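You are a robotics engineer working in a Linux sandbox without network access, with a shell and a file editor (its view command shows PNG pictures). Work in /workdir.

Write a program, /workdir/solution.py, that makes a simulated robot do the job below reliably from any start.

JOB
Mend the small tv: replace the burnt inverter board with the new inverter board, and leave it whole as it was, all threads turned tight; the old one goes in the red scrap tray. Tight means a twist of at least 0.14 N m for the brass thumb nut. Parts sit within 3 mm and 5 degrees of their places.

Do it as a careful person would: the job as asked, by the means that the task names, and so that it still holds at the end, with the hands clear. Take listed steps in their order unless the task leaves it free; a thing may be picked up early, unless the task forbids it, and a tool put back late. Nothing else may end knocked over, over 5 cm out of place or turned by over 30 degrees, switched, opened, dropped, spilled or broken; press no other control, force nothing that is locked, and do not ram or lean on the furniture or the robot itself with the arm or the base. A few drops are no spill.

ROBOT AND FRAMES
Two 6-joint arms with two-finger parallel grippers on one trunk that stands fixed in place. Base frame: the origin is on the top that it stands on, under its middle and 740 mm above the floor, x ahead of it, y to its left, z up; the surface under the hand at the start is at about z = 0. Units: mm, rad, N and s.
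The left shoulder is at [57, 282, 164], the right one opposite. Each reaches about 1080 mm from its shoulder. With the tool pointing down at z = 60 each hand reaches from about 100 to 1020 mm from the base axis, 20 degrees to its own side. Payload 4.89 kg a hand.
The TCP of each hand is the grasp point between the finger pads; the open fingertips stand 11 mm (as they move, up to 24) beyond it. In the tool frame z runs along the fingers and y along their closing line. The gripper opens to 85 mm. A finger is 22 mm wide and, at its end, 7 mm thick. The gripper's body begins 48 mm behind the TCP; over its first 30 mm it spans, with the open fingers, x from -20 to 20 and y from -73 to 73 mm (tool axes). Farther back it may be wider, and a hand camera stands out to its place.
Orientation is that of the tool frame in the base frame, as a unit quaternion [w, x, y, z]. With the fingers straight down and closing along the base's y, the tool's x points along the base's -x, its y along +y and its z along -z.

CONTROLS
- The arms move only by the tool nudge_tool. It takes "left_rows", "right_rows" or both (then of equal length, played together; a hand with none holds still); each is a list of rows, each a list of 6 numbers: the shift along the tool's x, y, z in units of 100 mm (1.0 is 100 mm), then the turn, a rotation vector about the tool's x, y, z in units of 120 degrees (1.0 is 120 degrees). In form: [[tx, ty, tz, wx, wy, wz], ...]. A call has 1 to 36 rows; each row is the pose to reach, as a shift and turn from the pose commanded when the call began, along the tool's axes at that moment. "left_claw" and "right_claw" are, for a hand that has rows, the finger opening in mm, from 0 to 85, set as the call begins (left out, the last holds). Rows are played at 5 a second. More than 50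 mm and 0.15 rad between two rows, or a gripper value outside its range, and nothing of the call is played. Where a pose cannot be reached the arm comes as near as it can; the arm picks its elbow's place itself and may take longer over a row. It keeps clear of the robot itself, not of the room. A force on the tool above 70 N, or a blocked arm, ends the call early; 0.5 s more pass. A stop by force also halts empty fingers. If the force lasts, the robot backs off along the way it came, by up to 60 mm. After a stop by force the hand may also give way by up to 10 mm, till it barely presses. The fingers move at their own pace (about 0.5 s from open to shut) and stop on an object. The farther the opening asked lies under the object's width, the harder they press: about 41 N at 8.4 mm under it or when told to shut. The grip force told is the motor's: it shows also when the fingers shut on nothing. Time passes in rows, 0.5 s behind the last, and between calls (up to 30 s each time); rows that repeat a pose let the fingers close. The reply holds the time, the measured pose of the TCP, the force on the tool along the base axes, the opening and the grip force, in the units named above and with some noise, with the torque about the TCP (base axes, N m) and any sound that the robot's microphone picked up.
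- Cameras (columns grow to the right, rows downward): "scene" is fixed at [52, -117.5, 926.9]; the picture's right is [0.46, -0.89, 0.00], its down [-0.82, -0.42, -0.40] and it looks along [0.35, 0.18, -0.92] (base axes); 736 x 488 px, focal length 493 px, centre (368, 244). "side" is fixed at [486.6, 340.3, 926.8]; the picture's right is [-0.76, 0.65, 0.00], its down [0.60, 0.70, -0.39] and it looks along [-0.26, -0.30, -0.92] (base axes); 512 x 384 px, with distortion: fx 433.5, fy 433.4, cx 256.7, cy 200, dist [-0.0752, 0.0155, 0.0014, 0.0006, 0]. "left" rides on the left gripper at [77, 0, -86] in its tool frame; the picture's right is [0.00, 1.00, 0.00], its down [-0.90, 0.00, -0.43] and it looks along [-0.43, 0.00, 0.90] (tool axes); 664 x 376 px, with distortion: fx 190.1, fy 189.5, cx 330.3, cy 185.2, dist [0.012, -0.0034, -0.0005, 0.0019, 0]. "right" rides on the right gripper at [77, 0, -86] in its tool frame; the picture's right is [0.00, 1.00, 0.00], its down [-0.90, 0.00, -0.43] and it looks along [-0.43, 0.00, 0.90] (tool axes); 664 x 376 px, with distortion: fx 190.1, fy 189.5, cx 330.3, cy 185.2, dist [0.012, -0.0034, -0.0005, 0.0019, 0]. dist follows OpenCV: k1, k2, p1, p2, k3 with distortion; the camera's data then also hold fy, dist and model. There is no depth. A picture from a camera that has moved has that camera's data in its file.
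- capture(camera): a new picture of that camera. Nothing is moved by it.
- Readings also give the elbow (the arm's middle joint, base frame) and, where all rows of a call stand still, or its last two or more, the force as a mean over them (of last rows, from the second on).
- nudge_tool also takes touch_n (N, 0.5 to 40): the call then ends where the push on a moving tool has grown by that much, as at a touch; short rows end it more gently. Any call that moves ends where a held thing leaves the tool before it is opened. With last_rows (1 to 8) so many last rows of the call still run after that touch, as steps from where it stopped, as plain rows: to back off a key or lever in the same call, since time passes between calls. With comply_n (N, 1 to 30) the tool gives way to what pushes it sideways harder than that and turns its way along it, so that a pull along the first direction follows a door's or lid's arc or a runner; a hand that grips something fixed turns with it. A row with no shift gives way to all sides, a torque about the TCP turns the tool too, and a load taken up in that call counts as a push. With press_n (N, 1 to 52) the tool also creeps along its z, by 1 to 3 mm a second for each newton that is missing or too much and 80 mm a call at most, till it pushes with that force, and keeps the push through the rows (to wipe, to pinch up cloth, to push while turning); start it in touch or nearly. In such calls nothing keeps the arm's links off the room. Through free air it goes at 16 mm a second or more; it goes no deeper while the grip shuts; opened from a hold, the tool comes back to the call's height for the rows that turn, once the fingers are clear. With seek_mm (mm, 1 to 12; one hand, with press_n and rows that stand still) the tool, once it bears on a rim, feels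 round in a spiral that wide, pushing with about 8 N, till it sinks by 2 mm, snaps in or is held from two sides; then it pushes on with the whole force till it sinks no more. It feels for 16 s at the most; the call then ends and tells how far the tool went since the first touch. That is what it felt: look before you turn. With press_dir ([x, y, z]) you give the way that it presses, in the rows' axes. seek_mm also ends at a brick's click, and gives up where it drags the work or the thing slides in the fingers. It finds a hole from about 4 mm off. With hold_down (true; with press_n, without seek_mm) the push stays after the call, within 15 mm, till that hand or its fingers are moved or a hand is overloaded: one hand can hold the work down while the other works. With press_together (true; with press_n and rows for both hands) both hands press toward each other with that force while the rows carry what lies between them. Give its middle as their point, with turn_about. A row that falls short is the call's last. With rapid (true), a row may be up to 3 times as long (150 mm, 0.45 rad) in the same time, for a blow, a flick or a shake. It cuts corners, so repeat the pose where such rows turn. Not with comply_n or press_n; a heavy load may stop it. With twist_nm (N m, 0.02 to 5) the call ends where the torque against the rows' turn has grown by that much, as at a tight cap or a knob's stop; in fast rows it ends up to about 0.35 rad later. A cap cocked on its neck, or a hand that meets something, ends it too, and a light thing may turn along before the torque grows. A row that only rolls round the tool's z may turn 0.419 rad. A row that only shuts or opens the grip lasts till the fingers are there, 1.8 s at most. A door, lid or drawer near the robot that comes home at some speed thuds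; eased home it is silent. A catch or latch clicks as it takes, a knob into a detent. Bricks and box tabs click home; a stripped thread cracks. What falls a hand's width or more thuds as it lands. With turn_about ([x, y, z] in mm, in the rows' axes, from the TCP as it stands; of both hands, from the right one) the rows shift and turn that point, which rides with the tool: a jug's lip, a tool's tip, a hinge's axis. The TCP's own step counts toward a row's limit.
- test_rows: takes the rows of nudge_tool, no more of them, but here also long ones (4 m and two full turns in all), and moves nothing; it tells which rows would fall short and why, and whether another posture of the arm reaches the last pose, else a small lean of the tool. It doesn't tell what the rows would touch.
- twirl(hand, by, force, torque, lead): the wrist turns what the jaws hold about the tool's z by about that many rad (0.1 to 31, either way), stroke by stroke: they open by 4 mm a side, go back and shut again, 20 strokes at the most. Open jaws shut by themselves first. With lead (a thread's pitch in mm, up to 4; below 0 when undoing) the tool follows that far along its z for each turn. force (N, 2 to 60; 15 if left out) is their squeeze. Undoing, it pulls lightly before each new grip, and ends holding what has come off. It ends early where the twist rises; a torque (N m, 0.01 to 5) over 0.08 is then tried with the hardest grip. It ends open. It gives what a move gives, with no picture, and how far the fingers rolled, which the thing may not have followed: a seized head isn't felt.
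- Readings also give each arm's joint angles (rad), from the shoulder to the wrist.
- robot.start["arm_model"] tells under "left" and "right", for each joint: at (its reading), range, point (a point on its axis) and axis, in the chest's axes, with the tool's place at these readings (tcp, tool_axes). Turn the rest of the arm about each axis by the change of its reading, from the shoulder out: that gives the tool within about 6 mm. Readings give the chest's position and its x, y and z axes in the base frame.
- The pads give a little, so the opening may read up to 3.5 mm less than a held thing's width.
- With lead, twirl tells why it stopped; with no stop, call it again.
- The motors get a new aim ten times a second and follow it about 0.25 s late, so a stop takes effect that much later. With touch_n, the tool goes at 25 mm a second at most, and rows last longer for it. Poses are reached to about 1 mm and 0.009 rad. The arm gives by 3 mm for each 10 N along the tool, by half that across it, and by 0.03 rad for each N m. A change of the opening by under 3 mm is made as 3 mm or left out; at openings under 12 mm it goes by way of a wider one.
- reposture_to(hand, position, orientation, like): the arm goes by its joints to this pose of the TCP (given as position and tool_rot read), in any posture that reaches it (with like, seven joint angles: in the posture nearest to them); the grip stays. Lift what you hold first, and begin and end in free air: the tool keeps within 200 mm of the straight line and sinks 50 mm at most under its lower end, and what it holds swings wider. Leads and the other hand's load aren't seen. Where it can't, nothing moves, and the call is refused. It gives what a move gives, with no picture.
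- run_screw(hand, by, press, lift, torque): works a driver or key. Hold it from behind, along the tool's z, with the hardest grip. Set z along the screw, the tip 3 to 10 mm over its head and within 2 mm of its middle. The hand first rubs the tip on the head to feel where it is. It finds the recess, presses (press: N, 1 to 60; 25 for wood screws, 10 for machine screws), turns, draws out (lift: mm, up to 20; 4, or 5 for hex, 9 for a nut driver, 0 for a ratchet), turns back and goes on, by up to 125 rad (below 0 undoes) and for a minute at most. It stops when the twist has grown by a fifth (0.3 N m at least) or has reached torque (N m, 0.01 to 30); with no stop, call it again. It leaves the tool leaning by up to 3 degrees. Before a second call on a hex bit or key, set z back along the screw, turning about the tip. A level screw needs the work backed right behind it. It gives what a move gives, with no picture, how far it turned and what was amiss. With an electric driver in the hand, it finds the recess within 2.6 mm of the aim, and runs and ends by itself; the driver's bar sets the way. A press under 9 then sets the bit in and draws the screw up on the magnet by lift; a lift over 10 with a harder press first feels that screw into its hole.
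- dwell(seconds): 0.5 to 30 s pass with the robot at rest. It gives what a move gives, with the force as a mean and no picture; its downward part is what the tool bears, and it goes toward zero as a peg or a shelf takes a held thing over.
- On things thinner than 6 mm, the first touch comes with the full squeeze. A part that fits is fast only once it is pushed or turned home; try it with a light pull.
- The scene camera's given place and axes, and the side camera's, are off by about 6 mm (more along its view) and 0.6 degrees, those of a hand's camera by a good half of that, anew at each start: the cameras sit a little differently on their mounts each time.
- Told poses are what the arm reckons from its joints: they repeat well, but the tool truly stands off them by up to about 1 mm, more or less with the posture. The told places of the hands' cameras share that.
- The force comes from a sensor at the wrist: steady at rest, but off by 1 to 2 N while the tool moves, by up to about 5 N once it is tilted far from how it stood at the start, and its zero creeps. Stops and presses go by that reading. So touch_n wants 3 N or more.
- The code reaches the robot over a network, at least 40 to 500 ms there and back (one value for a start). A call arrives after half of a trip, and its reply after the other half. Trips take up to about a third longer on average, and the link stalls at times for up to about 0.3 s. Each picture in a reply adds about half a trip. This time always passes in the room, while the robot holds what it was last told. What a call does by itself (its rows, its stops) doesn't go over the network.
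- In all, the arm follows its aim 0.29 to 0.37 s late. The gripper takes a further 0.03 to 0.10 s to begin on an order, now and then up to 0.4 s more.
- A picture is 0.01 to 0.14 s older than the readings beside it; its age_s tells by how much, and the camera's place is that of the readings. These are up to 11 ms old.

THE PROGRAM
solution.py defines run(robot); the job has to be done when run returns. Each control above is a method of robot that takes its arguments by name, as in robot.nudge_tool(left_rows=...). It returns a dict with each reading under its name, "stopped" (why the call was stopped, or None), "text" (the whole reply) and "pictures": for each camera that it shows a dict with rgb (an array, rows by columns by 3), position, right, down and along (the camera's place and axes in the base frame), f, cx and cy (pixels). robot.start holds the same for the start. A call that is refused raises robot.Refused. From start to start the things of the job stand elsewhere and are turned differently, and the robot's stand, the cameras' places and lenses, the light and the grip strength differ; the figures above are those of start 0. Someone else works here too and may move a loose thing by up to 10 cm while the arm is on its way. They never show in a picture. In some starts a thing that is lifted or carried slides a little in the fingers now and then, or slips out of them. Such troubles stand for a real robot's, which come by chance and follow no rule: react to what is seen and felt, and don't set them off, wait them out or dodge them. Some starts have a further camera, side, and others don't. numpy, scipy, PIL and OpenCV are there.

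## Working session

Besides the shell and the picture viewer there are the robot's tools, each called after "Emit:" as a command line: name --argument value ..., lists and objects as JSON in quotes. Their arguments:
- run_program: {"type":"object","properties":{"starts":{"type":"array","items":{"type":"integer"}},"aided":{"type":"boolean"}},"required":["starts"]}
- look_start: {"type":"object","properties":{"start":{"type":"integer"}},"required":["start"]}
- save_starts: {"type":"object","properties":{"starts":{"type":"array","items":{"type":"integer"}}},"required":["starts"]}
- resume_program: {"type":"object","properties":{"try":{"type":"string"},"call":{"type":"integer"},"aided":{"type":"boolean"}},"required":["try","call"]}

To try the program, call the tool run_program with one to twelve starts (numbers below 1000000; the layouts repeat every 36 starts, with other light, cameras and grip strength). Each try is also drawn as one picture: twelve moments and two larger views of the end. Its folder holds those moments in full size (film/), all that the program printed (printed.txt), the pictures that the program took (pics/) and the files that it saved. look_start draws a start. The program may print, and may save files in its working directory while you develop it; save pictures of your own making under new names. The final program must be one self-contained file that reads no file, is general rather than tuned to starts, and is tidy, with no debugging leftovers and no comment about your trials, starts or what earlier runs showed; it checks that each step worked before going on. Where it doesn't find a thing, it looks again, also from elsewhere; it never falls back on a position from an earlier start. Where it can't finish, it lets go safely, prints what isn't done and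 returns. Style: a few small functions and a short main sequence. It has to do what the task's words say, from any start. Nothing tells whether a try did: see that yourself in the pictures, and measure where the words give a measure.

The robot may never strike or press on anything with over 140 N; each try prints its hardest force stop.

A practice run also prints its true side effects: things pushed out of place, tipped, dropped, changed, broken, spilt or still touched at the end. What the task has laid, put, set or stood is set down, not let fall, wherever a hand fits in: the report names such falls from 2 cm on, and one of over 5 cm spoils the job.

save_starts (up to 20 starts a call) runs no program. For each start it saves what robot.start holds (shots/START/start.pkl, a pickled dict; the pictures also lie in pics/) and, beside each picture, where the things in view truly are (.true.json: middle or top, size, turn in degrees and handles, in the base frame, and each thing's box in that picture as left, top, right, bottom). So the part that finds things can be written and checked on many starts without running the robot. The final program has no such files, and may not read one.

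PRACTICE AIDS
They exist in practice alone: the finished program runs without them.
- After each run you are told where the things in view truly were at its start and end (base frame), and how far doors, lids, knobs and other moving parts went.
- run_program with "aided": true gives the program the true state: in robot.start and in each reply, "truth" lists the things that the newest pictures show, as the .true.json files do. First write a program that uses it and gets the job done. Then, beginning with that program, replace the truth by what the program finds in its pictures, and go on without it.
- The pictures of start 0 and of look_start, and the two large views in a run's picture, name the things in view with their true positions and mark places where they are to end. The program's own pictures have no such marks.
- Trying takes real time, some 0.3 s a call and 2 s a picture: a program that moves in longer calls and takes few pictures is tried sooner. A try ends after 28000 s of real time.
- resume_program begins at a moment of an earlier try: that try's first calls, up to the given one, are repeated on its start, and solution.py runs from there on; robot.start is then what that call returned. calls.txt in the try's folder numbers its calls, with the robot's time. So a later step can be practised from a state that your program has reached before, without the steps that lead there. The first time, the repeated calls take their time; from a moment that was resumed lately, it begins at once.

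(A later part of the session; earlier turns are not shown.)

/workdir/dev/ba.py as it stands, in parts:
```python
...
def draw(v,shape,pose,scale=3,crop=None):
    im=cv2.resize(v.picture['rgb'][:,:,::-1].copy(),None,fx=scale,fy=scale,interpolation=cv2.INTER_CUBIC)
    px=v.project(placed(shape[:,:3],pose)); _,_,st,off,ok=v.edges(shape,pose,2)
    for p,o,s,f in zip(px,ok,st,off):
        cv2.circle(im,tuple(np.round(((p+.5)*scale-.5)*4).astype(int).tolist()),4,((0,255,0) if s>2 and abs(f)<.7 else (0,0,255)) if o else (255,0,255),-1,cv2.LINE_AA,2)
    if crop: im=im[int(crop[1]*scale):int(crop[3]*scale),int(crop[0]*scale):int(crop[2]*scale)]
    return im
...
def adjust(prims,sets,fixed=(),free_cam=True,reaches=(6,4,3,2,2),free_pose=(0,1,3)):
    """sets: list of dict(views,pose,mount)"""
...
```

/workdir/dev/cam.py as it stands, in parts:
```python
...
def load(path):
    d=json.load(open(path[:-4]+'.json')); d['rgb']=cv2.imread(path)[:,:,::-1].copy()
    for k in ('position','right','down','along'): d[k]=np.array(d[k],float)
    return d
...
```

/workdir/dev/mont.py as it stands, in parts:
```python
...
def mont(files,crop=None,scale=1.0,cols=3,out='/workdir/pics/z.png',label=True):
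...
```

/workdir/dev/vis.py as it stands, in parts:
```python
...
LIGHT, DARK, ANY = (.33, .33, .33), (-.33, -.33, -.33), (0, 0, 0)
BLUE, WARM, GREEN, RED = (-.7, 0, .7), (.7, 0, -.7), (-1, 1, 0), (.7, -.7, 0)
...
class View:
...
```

View /workdir/pics/z.png

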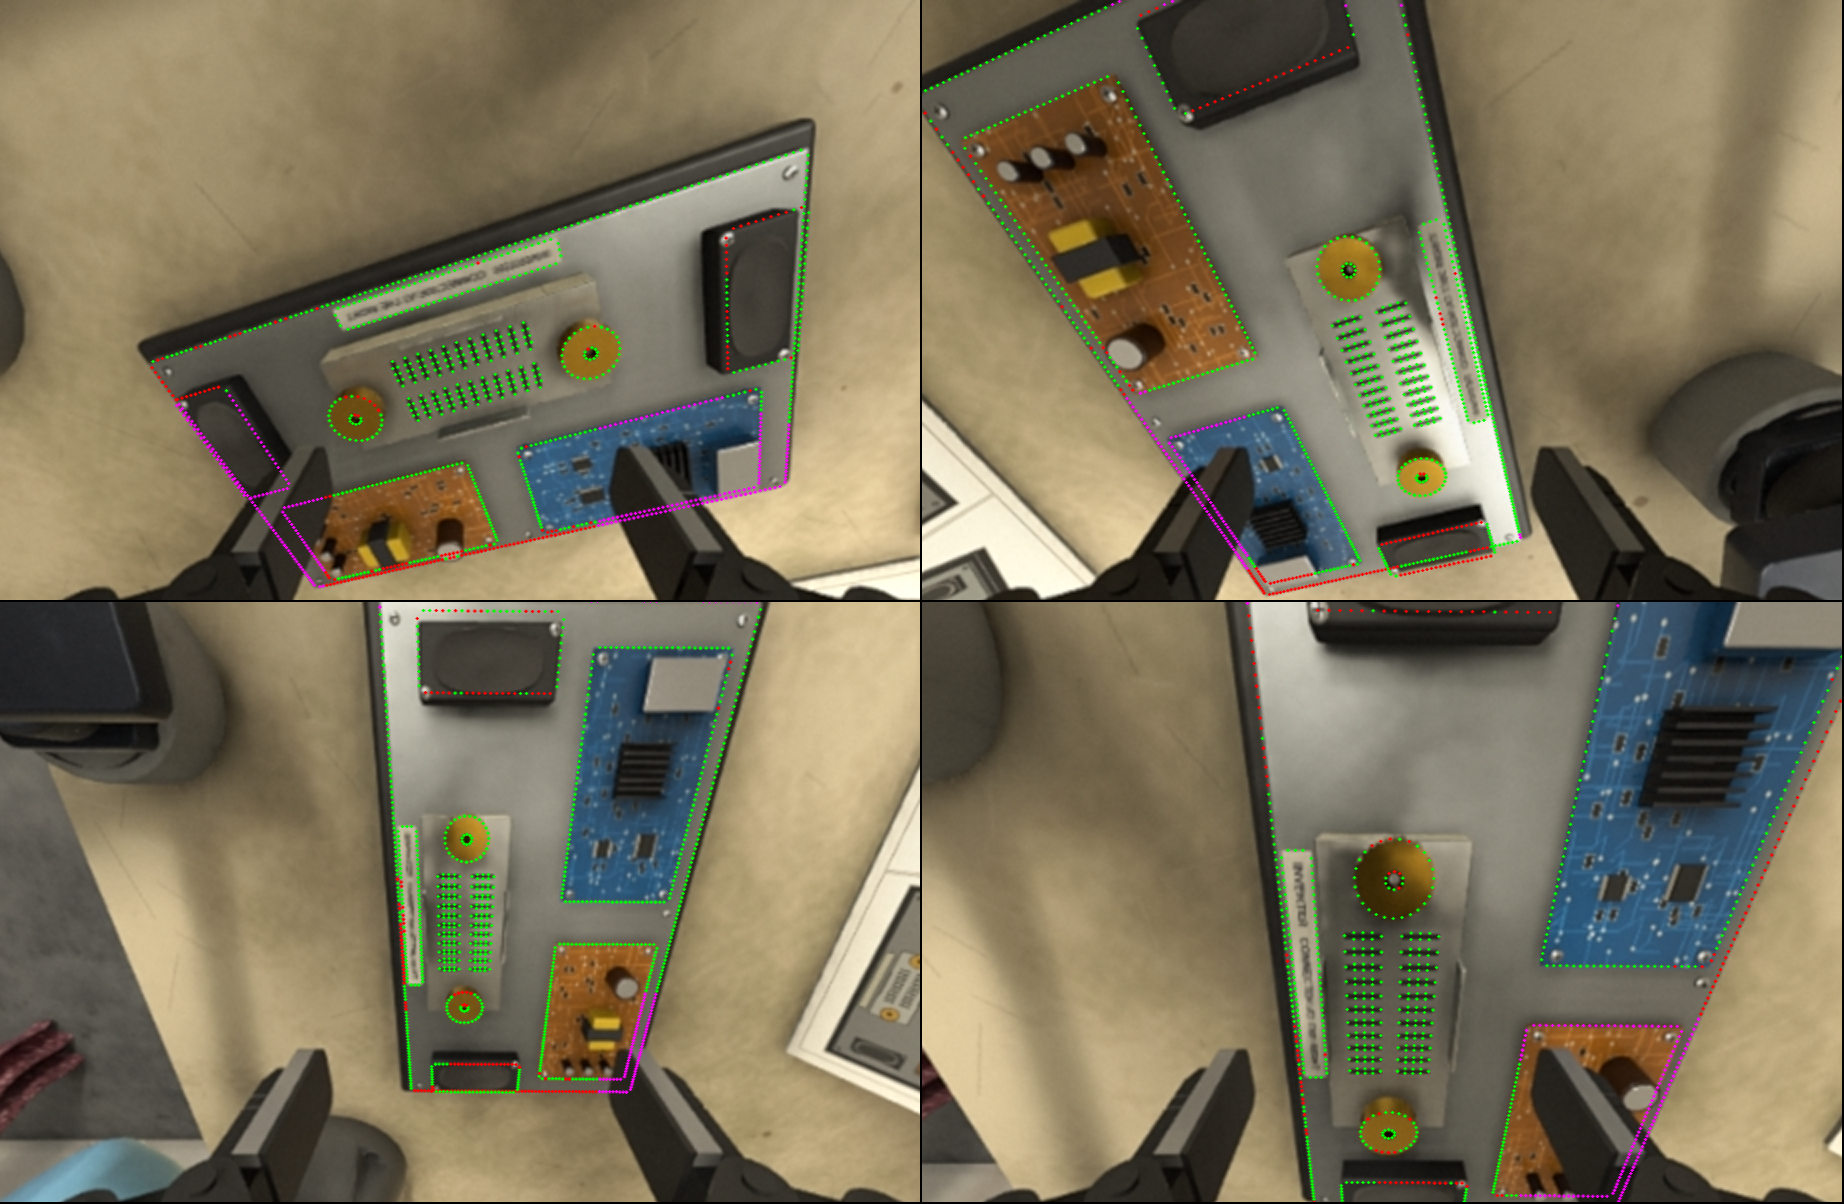

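```bash
cd /workdir/dev; cat > ba2.py <<'E'
from ba import *
import pickle
P=pickle.load(open('p1.pkl','rb'))
sets=[]
for s,(pose,mount) in zip((1,4,11,25,35,9),P):
    f=sorted(glob.glob(f'/workdir/runs/009_start{s}/pics/*left.png'))[3:9]
    sets.append(dict(views=[View(load(x),opening=85) for x in f],pose=pose,mount=mount))
f=sorted(glob.glob(f'/workdir/runs/003_start0/pics/*right.png'))[2:8]
S0=dict(views=[View(load(x),opening=85) for x in f],pose=np.array([270,-47,0,-98,0,0.]),mount=np.zeros(6))
prims=[('ring',[52,0,2.5,67.8],DARK),('ring',[-52,0,2.5,67.8],DARK),
('box',[-140,-10,63,133,35.6],BLUE),('box',[20,140,63,133,35.6],WARM),('box',[-55,55,-42,-30,30.5],WARM),('slots',[0,6,1.2,3.5,16.5,54.8],DARK)]
adjust(prims[2:4],[S0],fixed=[(i,j) for i in (0,1) for j in range(5)],reaches=(10,8,6,4,3,2))
sets.append(S0)
adjust(prims,sets,fixed=[(0,0),(0,1),(1,0),(1,1),(5,5)],reaches=(2,2,2,2))
for S in sets: print(S['pose'],S['mount'])
pickle.dump([(S['pose'],S['mount']) for S in sets],open('/workdir/dev/p2.pkl','wb'))
M=S0['mount']
def V(n,run='007'): return View(load(f'/workdir/runs/{run}_start0/pics/{n:03d}_right.png'),M,70)
st=np.array([270,-47.6,0,-98,0,0.])
print('frame')
S=dict(views=[V(210),V(213)],pose=st.copy(),mount=M)
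S2=dict(views=[V(219),V(222)],pose=np.array([361,-480,-38.6,-98,0,0.]),mount=M)
sh=adjust([('box',[-62,62,-25,25,53.6],ANY),('box',[-41,41,-21,21,53.6],ANY),('ring',[52,0,3.3,53.6],DARK),('ring',[-52,0,3.3,53.6],DARK)],[S,S2],fixed=[(2,0),(2,1),(3,0),(3,1),(0,4),(1,4),(2,3),(3,3)],free_cam=False,reaches=(5,4,3,2,2))
print(S['pose'],S2['pose']); ims=[draw(S2['views'][1],sh,S2['pose'],3,(240,60,420,280))]
print('cover')
S2=dict(views=[V(204),V(207)],pose=np.array([459,-401,-53.6,-98,0,0.]),mount=M)
sh=adjust([('box',[-62,62,-25,25,54.8],ANY),('ring',[52,0,3.3,54.8],ANY),('ring',[-52,0,3.3,54.8],ANY),('slots',[0,6,1.2,3.5,16.5,54.8],DARK)],[S2],fixed=[(3,0),(3,5),(0,4),(1,3),(2,3)],free_cam=False,reaches=(3,3,2,2))
print(S2['pose']); ims.append(draw(S2['views'][1],sh,S2['pose'],3,(240,60,420,280)))
print('old')
S=dict(views=[V(226),V(228),V(230),V(232)],pose=st.copy(),mount=M)
sh=adjust([('box',[-62,62,-25,25,38.6],DARK),('box',[29,37,-11,11,45],WARM),('ring',[-29,7,3,49],LIGHT),('ring',[-29,-7,3,49],LIGHT),('box',[-6,6,-12,12,52],BLUE),('box',[-14,14,-9,9,50],WARM)],[S],fixed=[(0,0),(0,2)],free_cam=False,reaches=(5,5,4,3,2,2))
print(S['pose']); ims.append(draw(S['views'][0],sh,S['pose'],3,(240,60,420,280)));ims.append(draw(S['views'][2],sh,S['pose'],3,(220,60,440,280)))
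mont(ims,cols=4,scale=0.85)
E
time python3 ba2.py
```

```text
box [-140.   -10.    63.   133.    35.6] mad 0.21 in 0.85
box [ 20.  140.   63.  133.   35.6] mad 0.18 in 0.94
ring [52.   -0.    2.48 67.81] mad 0.21 in 0.87
ring [-52.    -0.     2.53  67.67] mad 0.20 in 0.87
box [-139.77   -9.99   62.86  132.75   35.09] mad 0.18 in 0.92
box [ 19.92 139.75  62.89 132.96  34.97] mad 0.17 in 0.92
box [-54.99  55.01 -41.68 -30.41  30.29] mad 0.24 in 0.87
slots [-0.01  5.99  1.19  3.53 16.44 54.8 ] mad 0.10 in 0.99
[ 200.73 -218.24   -0.    -86.73    0.      0.  ] [ 2.48  0.86 -5.59 -0.03  0.05  0.01]
[143.17   2.53  -0.   -95.54  -0.     0.  ] [-0.3   2.87 -1.59 -0.12  0.05  0.08]
[ 235.07 -240.75   -0.    -20.98    0.     -0.  ] [-1.82 -0.16 -1.81 -0.05 -0.16 -0.02]
[ 194.95 -128.55    0.    -90.33   -0.      0.  ] [-3.12 -3.05  5.74 -0.41  0.2   0.13]
[ 221.55 -170.28   -0.    -95.41    0.      0.  ] [ 2.73 -0.64 -9.85  0.11  0.21  0.04]
[ 165.71 -134.9    -0.    -75.89   -0.      0.  ] [ 3.21 -0.5  -1.66 -0.1  -0.08 -0.1 ]
[269.29 -48.25   0.   -98.75  -0.     0.  ] [-2.52  2.93 10.24 -0.02  0.13  0.24]
frame
box [-61.95  62.06 -24.98  24.83  53.6 ] mad 0.25 in 0.70
box [-41.96  42.04 -21.13  20.84  53.6 ] mad 0.16 in 0.81
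ring [52.   -0.    3.11 53.6 ] mad 0.27 in 0.68
ring [-52.     0.     2.98  53.6 ] mad 0.17 in 0.79
[268.36 -48.99  -0.   -98.46  -0.    -0.  ] [ 360.22 -480.97  -38.6   -98.48    0.     -0.  ]
cover
box [-62.02  62.07 -24.67  24.38  54.8 ] mad 0.28 in 0.70
ring [52.13 -0.36  3.29 54.8 ] mad 0.23 in 0.80
ring [-52.15  -0.25   3.22  54.8 ] mad 0.12 in 1.00
slots [-0.    6.02  1.1   3.54 16.52 54.8 ] mad 0.09 in 1.00
[ 458.25 -402.2   -53.6   -98.49    0.     -0.  ]
old
box [-62.    62.25 -25.    24.9   37.83] mad 0.23 in 0.80
box [ 28.04  37.48 -12.09  12.24  44.13] mad 0.25 in 0.88
ring [-30.85   7.95   3.21  49.21] mad 0.14 in 0.97
ring [-30.72  -8.13   3.27  49.35] mad 0.19 in 0.97
box [ -6.43   7.02 -12.77  12.9   50.52] mad 0.26 in 0.89
box [-15.35  15.68  -8.97   8.4   49.52] mad 0.23 in 0.67
[269.22 -48.79  -0.   -98.68  -0.     0.  ]
real	0m4.415s
user	0m4.061s
sys	0m0.298s
```

View /workdir/pics/z.png

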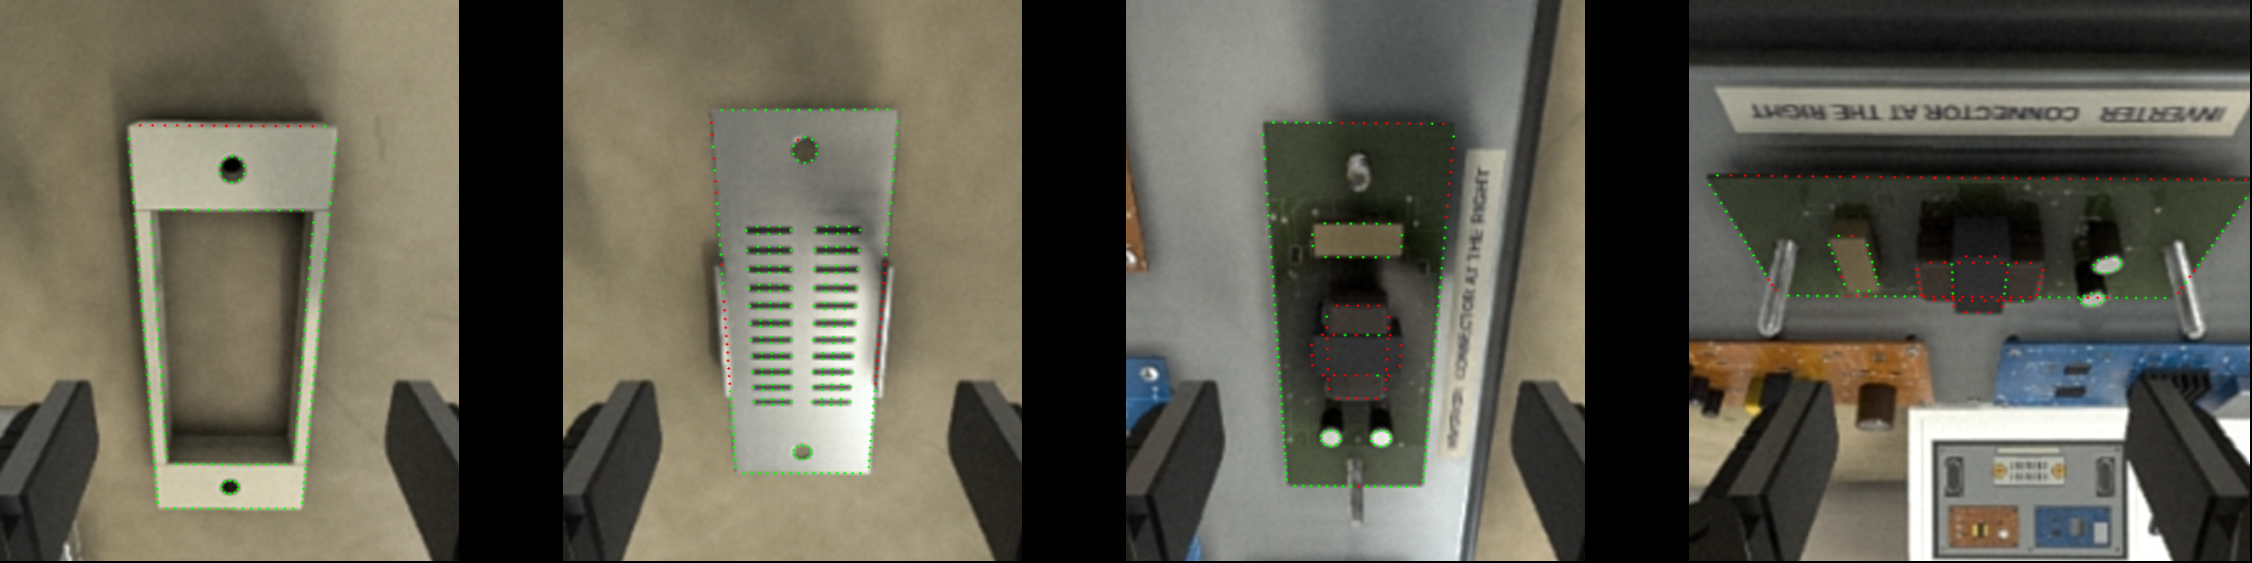

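```bash
cd /workdir; ls; ls dev runs; cat dev/base.py; cat dev/util.py
```

```text
dev
pics
runs
shots
solution.py
start0
summ.py
dev:
ba.py
ba1.py
ba2.py
base.py
cam.py
e1.py
e2.py
e3.py
e4.py
e5.py
e6.py
e7.py
mont.py
p1.pkl
p2.pkl
util.py
vis.py

runs:
003_start0
004_start0
005_start0
006_start0
007_start0
008_start0
009_start1
009_start11
009_start25
009_start35
009_start4
009_start9
import numpy as np, cv2, pickle, time
np.set_printoptions(suppress=True)
from scipy.spatial.transform import Rotation as Rot

class Guard:
    """development only: bounds calls and real time, logs timing"""
    def __init__(s,robot,calls=400,secs=1200):
        s._r=robot; s.start=robot.start; s.Refused=robot.Refused; s._c=calls; s._t=time.time(); s._s=secs; s._n=0; s.spent={}
    def __getattr__(s,name):
        def f(**kw):
            s._n+=1
            if s._n>s._c or time.time()-s._t>s._s: raise SystemExit('budget')
            t=time.time(); r=getattr(s._r,name)(**kw); a=s.spent.setdefault(name,[0,0.]); a[0]+=1; a[1]+=time.time()-t
            return r
        return f
    def report(s): print('real',round(time.time()-s._t),{k:(v[0],round(v[1],1)) for k,v in s.spent.items()})

def quat(q): return Rot.from_quat([q[1],q[2],q[3],q[0]]).as_matrix()
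def down(yaw, tilt=0.0):
    return Rot.from_euler('z',yaw,degrees=True).as_matrix()@np.diag([-1.,1,-1])@Rot.from_euler('y',tilt,degrees=True).as_matrix()
def wrap(a): return (a+180)%360-180

class Arm:
    def __init__(s, robot, name):
        s.robot=robot; s.name=name; s.take(robot.start); s.reset()
    def take(s,r):
        s.r=r; n=s.name
        s.p=np.array(r[n+'_position'],float); s.R=quat(r[n+'_tool_rot'])
        s.F=np.array(r[n+'_force']); s.M=np.array(r[n+'_moment']); s.w=r[n+'_gripper_width']; s.q=r[n+'_joint angles']
        return r
    def reset(s):
        rough=np.degrees(s.q[0]-s.q[6])*(1 if s.name=='right' else -1)
        y=s.R[:,1]; yaw=np.degrees(np.arctan2(-y[0],y[1]))
        s.yaw=rough+wrap(yaw-rough); s.tilt=np.degrees(np.arcsin(s.R[2,0]))
        s.aim=s.p.copy(); s.Ra=s.R.copy()
    def go(s,p=None,yaw=None,tilt=0,claw=None,step=45,turn=8,hold=0,**kw):
        p=s.aim if p is None else np.array(p,float); yaw=s.yaw if yaw is None else yaw
        a=np.r_[s.aim,s.yaw,s.tilt]; b=np.r_[p,yaw,tilt]; d=b-a
        n=int(max(1,np.ceil(np.linalg.norm(d[:3])/step),np.ceil(np.linalg.norm(d[3:])/turn)))
        path=[a+d*k/n for k in range(1,n+1)]+[b]*hold
        for i in range(0,len(path),36):
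            part=path[i:i+36]
            rows=[list(np.r_[s.Ra.T@(x[:3]-s.aim)/100,Rot.from_matrix(s.Ra.T@down(x[3],x[4])).as_rotvec()/np.radians(120)]) for x in part]
            args={s.name+'_rows':rows}
            if claw is not None: args[s.name+'_claw']=claw
            r=s.take(s.robot.nudge_tool(**args,**kw))
            x=part[-1]
            if r['stopped'] or 'press_n' in kw: s.reset(); break
            if np.linalg.norm(s.p-x[:3])>15: s.say('SHORT'); print(r['text']); raise SystemExit('short')
            s.aim=x[:3].copy(); s.yaw=x[3]; s.tilt=x[4]; s.Ra=down(x[3],x[4])
            if Rot.from_matrix(s.Ra.T@s.R).magnitude()>0.03: print('TURN SHORT'); s.reset()
        return r
    def settle(s,tol=0.25,n=4,loud=False):
        for k in range(n):
            d=s.R.T@(s.aim-s.p); w=Rot.from_matrix(s.R.T@s.Ra).as_rotvec()
            if loud: print('   settle',np.round(s.p-s.aim,2),np.round(w,4))
            if np.linalg.norm(d)<tol and np.linalg.norm(w)<0.004: break
            s.take(s.robot.nudge_tool(**{s.name+'_rows':[list(np.r_[d/100,w/np.radians(120)])]}))
    def claw(s,w,n=1):
        return s.take(s.robot.nudge_tool(**{s.name+'_rows':[[0]*6]*n,s.name+'_claw':w}))
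    def say(s,t=''):
        print(t,'p',np.round(s.p,1),'F',s.F,'Mz',s.M[2],'w',s.w,(s.r['stopped'] or '')[:50],'t',s.r.get('clock'))
def thing(r,name):
    return [t for t in r['truth'] if t['name']==name and 'centre' in t]
def brief(r,*names):
    print('   ',[(t['name'][:9],t['centre'],t['yaw'],t['tilt']) for t in r.get('truth',[]) if 'centre' in t and any(n in t['name'] for n in names)])
def extra(r):
    print('   >>',[l for l in r['text'].split('\n') if not l.startswith(('left_','right_','chest','clock','right joints','left joints'))])
def run(robot):
    g=Guard(robot)
    try: main(g)
    except SystemExit as e: print('EXIT',e)
    g.report()
BASE={'left':np.array([60.,420]),'right':np.array([60.,-420])}
def plane(name,p):
    d=np.array(p[:2])-BASE[name]; s=1 if name=='left' else -1
    return np.degrees(np.arctan2(d[1],d[0])+s*np.arcsin(min(1,130/np.hypot(*d))))
def test(A,poses):
    rows=[list(np.r_[A.Ra.T@(np.array(p)-A.aim)/100,Rot.from_matrix(A.Ra.T@down(y)).as_rotvec()/np.radians(120)]) for p,y in poses]
    try: return A.robot.test_rows(**{A.name+'_rows':rows})
    except A.robot.Refused as e: return {'text':'refused '+str(e)}
```

```bash
cd /workdir; cat dev/vis.py; cat dev/ba.py; cat dev/ba2.py; cat dev/cam.py dev/mont.py summ.py
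```

```text
import numpy as np, cv2
from scipy.optimize import least_squares
from scipy.spatial.transform import Rotation

# Colour contrasts (weights of red, green, blue) by which an outline's inside stands out.
LIGHT, DARK, ANY = (.33, .33, .33), (-.33, -.33, -.33), (0, 0, 0)
BLUE, WARM, GREEN, RED = (-.7, 0, .7), (.7, 0, -.7), (-1, 1, 0), (.7, -.7, 0)


def line(a, b, z, contrast, gap=3.0):
    """Edge points from a to b, inside on the left: rows of point, outward normal, contrast."""
    a, b = np.array(a, float), np.array(b, float)
    length = np.hypot(*(b - a))
    n = max(1, round(length / gap) - 1)
    out = np.array([b[1] - a[1], a[0] - b[0], 0]) / length
    return np.array([[*(a + (b - a) * (k + 1) / (n + 1)), z, *out, *contrast] for k in range(n)])


def box(x0, x1, y0, y1, z, contrast, gap=3.0):
    corners = [(x0, y0), (x1, y0), (x1, y1), (x0, y1), (x0, y0)]
    return np.vstack([line(a, b, z, contrast, gap) for a, b in zip(corners, corners[1:])])


def ring(x, radius, z, contrast, n=16, y=0):
    turns = np.arange(n) * 2 * np.pi / n
    return np.array([[x + radius * np.cos(t), y + radius * np.sin(t), z, np.cos(t), np.sin(t), 0, *contrast]
                     for t in turns])


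def turn(yaw, pitch=0.0, roll=0.0):
    return Rotation.from_euler('ZYX', [yaw, pitch, roll], degrees=True).as_matrix()


def placed(points, pose):
    """Points of a thing in the base frame; a pose is x, y, z, yaw, pitch, roll."""
    return points @ turn(*pose[3:]).T + pose[:3]


class View:
    def __init__(self, picture, mount=np.zeros(6), opening=None):
        self.picture, self.mount, self.opening = picture, mount, opening
        self.rgb = cv2.GaussianBlur(picture['rgb'].astype(np.float32), (0, 0), 0.7)

    def frame(self, mount=None):
        p, mount = self.picture, self.mount if mount is None else mount
        axes = np.array([p['right'], p['down'], p['along']]).T
        return p['position'] + axes @ mount[:3], axes @ Rotation.from_rotvec(mount[3:], degrees=True).as_matrix()

    def project(self, points, mount=None):
        p = self.picture
        eye, axes = self.frame(mount)
        c = (points - eye) @ axes
        x, y = np.moveaxis(np.clip(c[..., :2] / np.maximum(c[..., 2:], 1), -2.2, 2.2), -1, 0)
        k1, k2, p1, p2, k3 = p.get('dist', np.zeros(5))
        r2 = x * x + y * y
        gain = 1 + r2 * (k1 + r2 * (k2 + r2 * k3))
        u = x * gain + 2 * p1 * x * y + p2 * (r2 + 2 * x * x)
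        v = y * gain + 2 * p2 * x * y + p1 * (r2 + 2 * y * y)
        return np.stack([p['cx'] + p['f'] * u, p['cy'] + p.get('fy', p['f']) * v], -1)

    def shows(self, px):
        """Which pixels lie in the picture and are not taken up by the hand's own fingers."""
        u, v = px[..., 0], px[..., 1]
        rows, cols = self.rgb.shape[:2]
        inside = (u > 3) & (u < cols - 4) & (v > 3) & (v < rows - 4)
        if self.opening is None:
            return inside
        side = np.abs(u - self.picture['cx'])
        return inside & ((v < 195) | (side < 0.8 * self.opening) & (v < 320) | (v < 195 + 0.4 * (side - 40 - self.opening)))

    def sample(self, px):
        px = px.astype(np.float32)
        return cv2.remap(self.rgb, px[..., 0], px[..., 1], cv2.INTER_CUBIC, borderMode=cv2.BORDER_REPLICATE)

    def edges(self, shape, pose, reach):
        """Per model point: the edge found within reach pixels, its normal, strength, offset, and if it is in view."""
        px = self.project(placed(shape[:, :3], pose))
        along = self.project(placed(shape[:, :3] + 0.5 * np.cross([0, 0, 1], shape[:, 3:6]), pose)) - px
        along /= np.linalg.norm(along, axis=1, keepdims=True) + 1e-9
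        normal = np.stack([-along[:, 1], along[:, 0]], 1)
        steps = np.arange(-reach - 1, reach + 1.1, 0.5)
        strip = px[:, None] + steps[:, None] * normal[:, None]
        profile = sum(self.sample(strip + k * along[:, None]) for k in (-0.8, 0, 0.8)) / 3
        drop = profile[:, :-2] - profile[:, 2:]
        contrast = shape[:, None, 6:]
        rise = np.where(contrast.any(2), (drop * contrast).sum(2), np.sqrt((drop ** 2).mean(2)))
        left, mid, right = rise[:, :-2], rise[:, 1:-1], rise[:, 2:]
        merit = np.where((mid >= left) & (mid > right) & (mid > 0), mid, 0) ** 0.5
        best = (merit * np.exp(-(steps[2:-2] / reach) ** 2)).argmax(1)
        pick = np.arange(len(px)), best
        bend = np.minimum(left[pick] - 2 * mid[pick] + right[pick], -1e-6)
        offset = steps[2:-2][best] + np.clip(0.25 * (left[pick] - right[pick]) / bend, -.5, .5)
        return px + offset[:, None] * normal, normal, merit[pick] ** 2, offset, self.shows(px)
import sys; sys.path.insert(0,'/workdir/dev')
from vis import *; from cam import load; from mont import *
np.set_printoptions(suppress=True,precision=2,linewidth=160)
def draw(v,shape,pose,scale=3,crop=None):
    im=cv2.resize(v.picture['rgb'][:,:,::-1].copy(),None,fx=scale,fy=scale,interpolation=cv2.INTER_CUBIC)
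    px=v.project(placed(shape[:,:3],pose)); _,_,st,off,ok=v.edges(shape,pose,2)
    for p,o,s,f in zip(px,ok,st,off):
        cv2.circle(im,tuple(np.round(((p+.5)*scale-.5)*4).astype(int).tolist()),4,((0,255,0) if s>2 and abs(f)<.7 else (0,0,255)) if o else (255,0,255),-1,cv2.LINE_AA,2)
    if crop: im=im[int(crop[1]*scale):int(crop[3]*scale),int(crop[0]*scale):int(crop[2]*scale)]
    return im
def rebuild(prim,ref):
    """same sample points as for ref, moved to the dimensions of prim"""
    kind,v,c=prim; r=ref[1]
    if kind=='box':
        s=box(*r,c,3.0); s[:,0]=v[0]+(s[:,0]-r[0])*(v[1]-v[0])/(r[1]-r[0]); s[:,1]=v[2]+(s[:,1]-r[2])*(v[3]-v[2])/(r[3]-r[2]); s[:,2]=v[4]; return s
    if kind=='ring': return ring(v[0],v[2],v[3],c,int(max(10,r[2]*2.5)),v[1])
    if kind=='slots':
        return np.vstack([rebuild(('box',[v[0]+k*v[1]-v[2],v[0]+k*v[1]+v[2],y0,y1,v[5]],c),('box',[-1,1,0,13,0])) for k in range(-5,6) for y0,y1 in ((v[3],v[4]),(-v[4],-v[3]))])
def adjust(prims,sets,fixed=(),free_cam=True,reaches=(6,4,3,2,2),free_pose=(0,1,3)):
    """sets: list of dict(views,pose,mount)"""
    ref=[(k,list(v),c) for k,v,c in prims]; sizes=np.cumsum([0]+[len(p[1]) for p in prims]); m0=np.concatenate([p[1] for p in prims]).astype(float); m=m0.copy()
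    sig=np.full(len(m),5.0)
    for i,j in fixed: sig[sizes[i]+j]=0.003
    def shape(m): return np.vstack([rebuild((p[0],m[sizes[i]:sizes[i+1]],p[2]),ref[i]) for i,p in enumerate(prims)])
    base=shape(m); Jm=np.stack([(shape(m+np.eye(len(m))[i]*0.01)[:,:3]-base[:,:3])/0.01 for i in range(len(m))],-1)
    for it,reach in enumerate(reaches):
      sh=shape(m); obs=[]
      for S in sets:
        for v in S['views']: v.mount=S['mount']
        obs.append([v.edges(sh,S['pose'],reach) for v in S['views']])
      for inner in range(4):
        sh=shape(m); n=len(m)+12*len(sets); H=np.zeros((n,n)); g=np.zeros(n); allr=[]
        for si,(S,ob) in enumerate(zip(sets,obs)):
            x=np.r_[S['pose'],S['mount']]; idx=np.r_[np.arange(len(m)),len(m)+12*si+np.arange(12)]
            for v,(tp,nrm,st,off,ok) in zip(S['views'],ob):
                f=lambda x,P=sh[:,:3]: ((v.project(placed(P,x[:6]),x[6:])-tp)*nrm).sum(1)
                r=f(x); J=np.stack([(f(x+np.eye(12)[i]*.01)-r)/.01 for i in range(12)],1)
                dP=np.stack([(f(x,sh[:,:3]+np.eye(3)[i]*.01)-r)/.01 for i in range(3)],1)
                J=np.hstack([np.einsum('nk,nkm->nm',dP,Jm),J]); w=ok*np.clip(st/8,0,1)/(1+(r/(0.2*reach))**2)**(1 if it<2 else 2)
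                H[np.ix_(idx,idx)]+=J.T@(J*w[:,None]); g[idx]+=J.T@(w*r); allr.append(np.where(ok&(st>2),r,np.nan))
            ps=np.array([100 if i in free_pose else 1e-4 for i in range(6)]+([4,4,4,.4,.4,.4] if free_cam else [1e-4]*6)); ii=idx[-12:]
            H[ii,ii]+=1/ps**2
            if free_cam: g[ii[6:]]+=S['mount']/ps[6:]**2
        i=np.arange(len(m)); s=sig if it>=1 else sig*0+0.05; H[i,i]+=1/s**2; g[i]+=(m-m0)/s**2
        d=-np.linalg.solve(H,g); m=m+d[:len(m)]
        for si,S in enumerate(sets):
            S['pose']=S['pose']+d[len(m)+12*si:][:6]; S['mount']=S['mount']+d[len(m)+12*si+6:][:6]
    allr=np.array(allr); k=0
    for i,p in enumerate(prims):
        n=len(rebuild(p,ref[i])); r=allr[:,k:k+n]; k+=n
        print(p[0],m[sizes[i]:sizes[i+1]],'mad %.2f in %.2f'%(np.nanmedian(abs(r)),np.mean(abs(r[~np.isnan(r)])<.6)))
    return shape(m)
from ba import *
import pickle
P=pickle.load(open('p1.pkl','rb'))
sets=[]
for s,(pose,mount) in zip((1,4,11,25,35,9),P):
    f=sorted(glob.glob(f'/workdir/runs/009_start{s}/pics/*left.png'))[3:9]
    sets.append(dict(views=[View(load(x),opening=85) for x in f],pose=pose,mount=mount))
f=sorted(glob.glob(f'/workdir/runs/003_start0/pics/*right.png'))[2:8]
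S0=dict(views=[View(load(x),opening=85) for x in f],pose=np.array([270,-47,0,-98,0,0.]),mount=np.zeros(6))
prims=[('ring',[52,0,2.5,67.8],DARK),('ring',[-52,0,2.5,67.8],DARK),
('box',[-140,-10,63,133,35.6],BLUE),('box',[20,140,63,133,35.6],WARM),('box',[-55,55,-42,-30,30.5],WARM),('slots',[0,6,1.2,3.5,16.5,54.8],DARK)]
adjust(prims[2:4],[S0],fixed=[(i,j) for i in (0,1) for j in range(5)],reaches=(10,8,6,4,3,2))
sets.append(S0)
adjust(prims,sets,fixed=[(0,0),(0,1),(1,0),(1,1),(5,5)],reaches=(2,2,2,2))
for S in sets: print(S['pose'],S['mount'])
pickle.dump([(S['pose'],S['mount']) for S in sets],open('/workdir/dev/p2.pkl','wb'))
M=S0['mount']
def V(n,run='007'): return View(load(f'/workdir/runs/{run}_start0/pics/{n:03d}_right.png'),M,70)
st=np.array([270,-47.6,0,-98,0,0.])
print('frame')
S=dict(views=[V(210),V(213)],pose=st.copy(),mount=M)
S2=dict(views=[V(219),V(222)],pose=np.array([361,-480,-38.6,-98,0,0.]),mount=M)
sh=adjust([('box',[-62,62,-25,25,53.6],ANY),('box',[-41,41,-21,21,53.6],ANY),('ring',[52,0,3.3,53.6],DARK),('ring',[-52,0,3.3,53.6],DARK)],[S,S2],fixed=[(2,0),(2,1),(3,0),(3,1),(0,4),(1,4),(2,3),(3,3)],free_cam=False,reaches=(5,4,3,2,2))
print(S['pose'],S2['pose']); ims=[draw(S2['views'][1],sh,S2['pose'],3,(240,60,420,280))]
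print('cover')
S2=dict(views=[V(204),V(207)],pose=np.array([459,-401,-53.6,-98,0,0.]),mount=M)
sh=adjust([('box',[-62,62,-25,25,54.8],ANY),('ring',[52,0,3.3,54.8],ANY),('ring',[-52,0,3.3,54.8],ANY),('slots',[0,6,1.2,3.5,16.5,54.8],DARK)],[S2],fixed=[(3,0),(3,5),(0,4),(1,3),(2,3)],free_cam=False,reaches=(3,3,2,2))
print(S2['pose']); ims.append(draw(S2['views'][1],sh,S2['pose'],3,(240,60,420,280)))
print('old')
S=dict(views=[V(226),V(228),V(230),V(232)],pose=st.copy(),mount=M)
sh=adjust([('box',[-62,62,-25,25,38.6],DARK),('box',[29,37,-11,11,45],WARM),('ring',[-29,7,3,49],LIGHT),('ring',[-29,-7,3,49],LIGHT),('box',[-6,6,-12,12,52],BLUE),('box',[-14,14,-9,9,50],WARM)],[S],fixed=[(0,0),(0,2)],free_cam=False,reaches=(5,5,4,3,2,2))
print(S['pose']); ims.append(draw(S['views'][0],sh,S['pose'],3,(240,60,420,280)));ims.append(draw(S['views'][2],sh,S['pose'],3,(220,60,440,280)))
mont(ims,cols=4,scale=0.85)
import numpy as np, cv2, json, pickle
def load(path):
    d=json.load(open(path[:-4]+'.json')); d['rgb']=cv2.imread(path)[:,:,::-1].copy()
    for k in ('position','right','down','along'): d[k]=np.array(d[k],float)
    return d
def proj(p,X):
    R=np.array([p['right'],p['down'],p['along']]); c=(X-p['position'])@R.T
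    z=np.where(c[...,2]>1,c[...,2],np.nan); x=c[...,0]/z; y=c[...,1]/z
    k1,k2,p1,p2,k3=p.get('dist',[0]*5); r2=x*x+y*y; g=1+k1*r2+k2*r2*r2+k3*r2**3
    g=np.where(r2<5,g,np.nan)
    return np.stack([p['cx']+p['f']*(x*g+2*p1*x*y+p2*(r2+2*x*x)),p['cy']+p.get('fy',p['f'])*(y*g+p1*(r2+2*y*y)+2*p2*x*y)],-1)
def ortho(p,X):
    uv=np.nan_to_num(proj(p,X),nan=-9).astype(np.float32)
    return cv2.remap(p['rgb'],uv[...,0],uv[...,1],cv2.INTER_CUBIC)
import cv2,numpy as np,sys,glob
def mont(files,crop=None,scale=1.0,cols=3,out='/workdir/pics/z.png',label=True):
    ims=[]
    for f in files:
        im=cv2.imread(f) if isinstance(f,str) else f
        if crop: im=im[crop[1]:crop[3],crop[0]:crop[2]]
        im=cv2.resize(im,None,fx=scale,fy=scale,interpolation=cv2.INTER_CUBIC if scale>1 else cv2.INTER_AREA)
        if label and isinstance(f,str): cv2.putText(im,f.split('/')[-1][:-4],(4,14),0,0.5,(255,255,0),1)
        ims.append(im)
    h=max(i.shape[0] for i in ims); w=max(i.shape[1] for i in ims)
    ims=[cv2.copyMakeBorder(i,0,h-i.shape[0]+2,0,w-i.shape[1]+2,0) for i in ims]
    while len(ims)%cols: ims.append(ims[0]*0)
    cv2.imwrite(out,np.vstack([np.hstack(ims[i:i+cols]) for i in range(0,len(ims),cols)]))
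import json,pickle,glob
import numpy as np, cv2
def truth(s):
    th={}
    for f in glob.glob(f'/workdir/shots/{s}/pics/*.true.json'):
        for t in json.load(open(f))['things']:
            if 'centre' in t: th.setdefault(t['name'],{})[tuple(t['centre'])]=t
    return {k:list(v.values()) for k,v in th.items()}
if __name__=='__main__':
  for s in range(36):
    d=pickle.load(open(f'shots/{s}/start.pkl','rb'))
    th=truth(s)
    f=lambda n: ('%4d %4d %4d'%(*th[n][0]['centre'][:2],th[n][0]['yaw'])) if n in th else ' '*14
    print('%2d'%s,'cov',f('steel cover'),'| new',f('new inverter board'),'| tray',f('red scrap tray'),'| leaf',f('leaflet'),'|',len(d['pictures']),np.round(d['pictures']['scene']['position']).astype(int), set(th)-{'steel cover','new inverter board','red scrap tray','leaflet','brass thumb nut','insulating frame','burnt inverter board','small television'})
```

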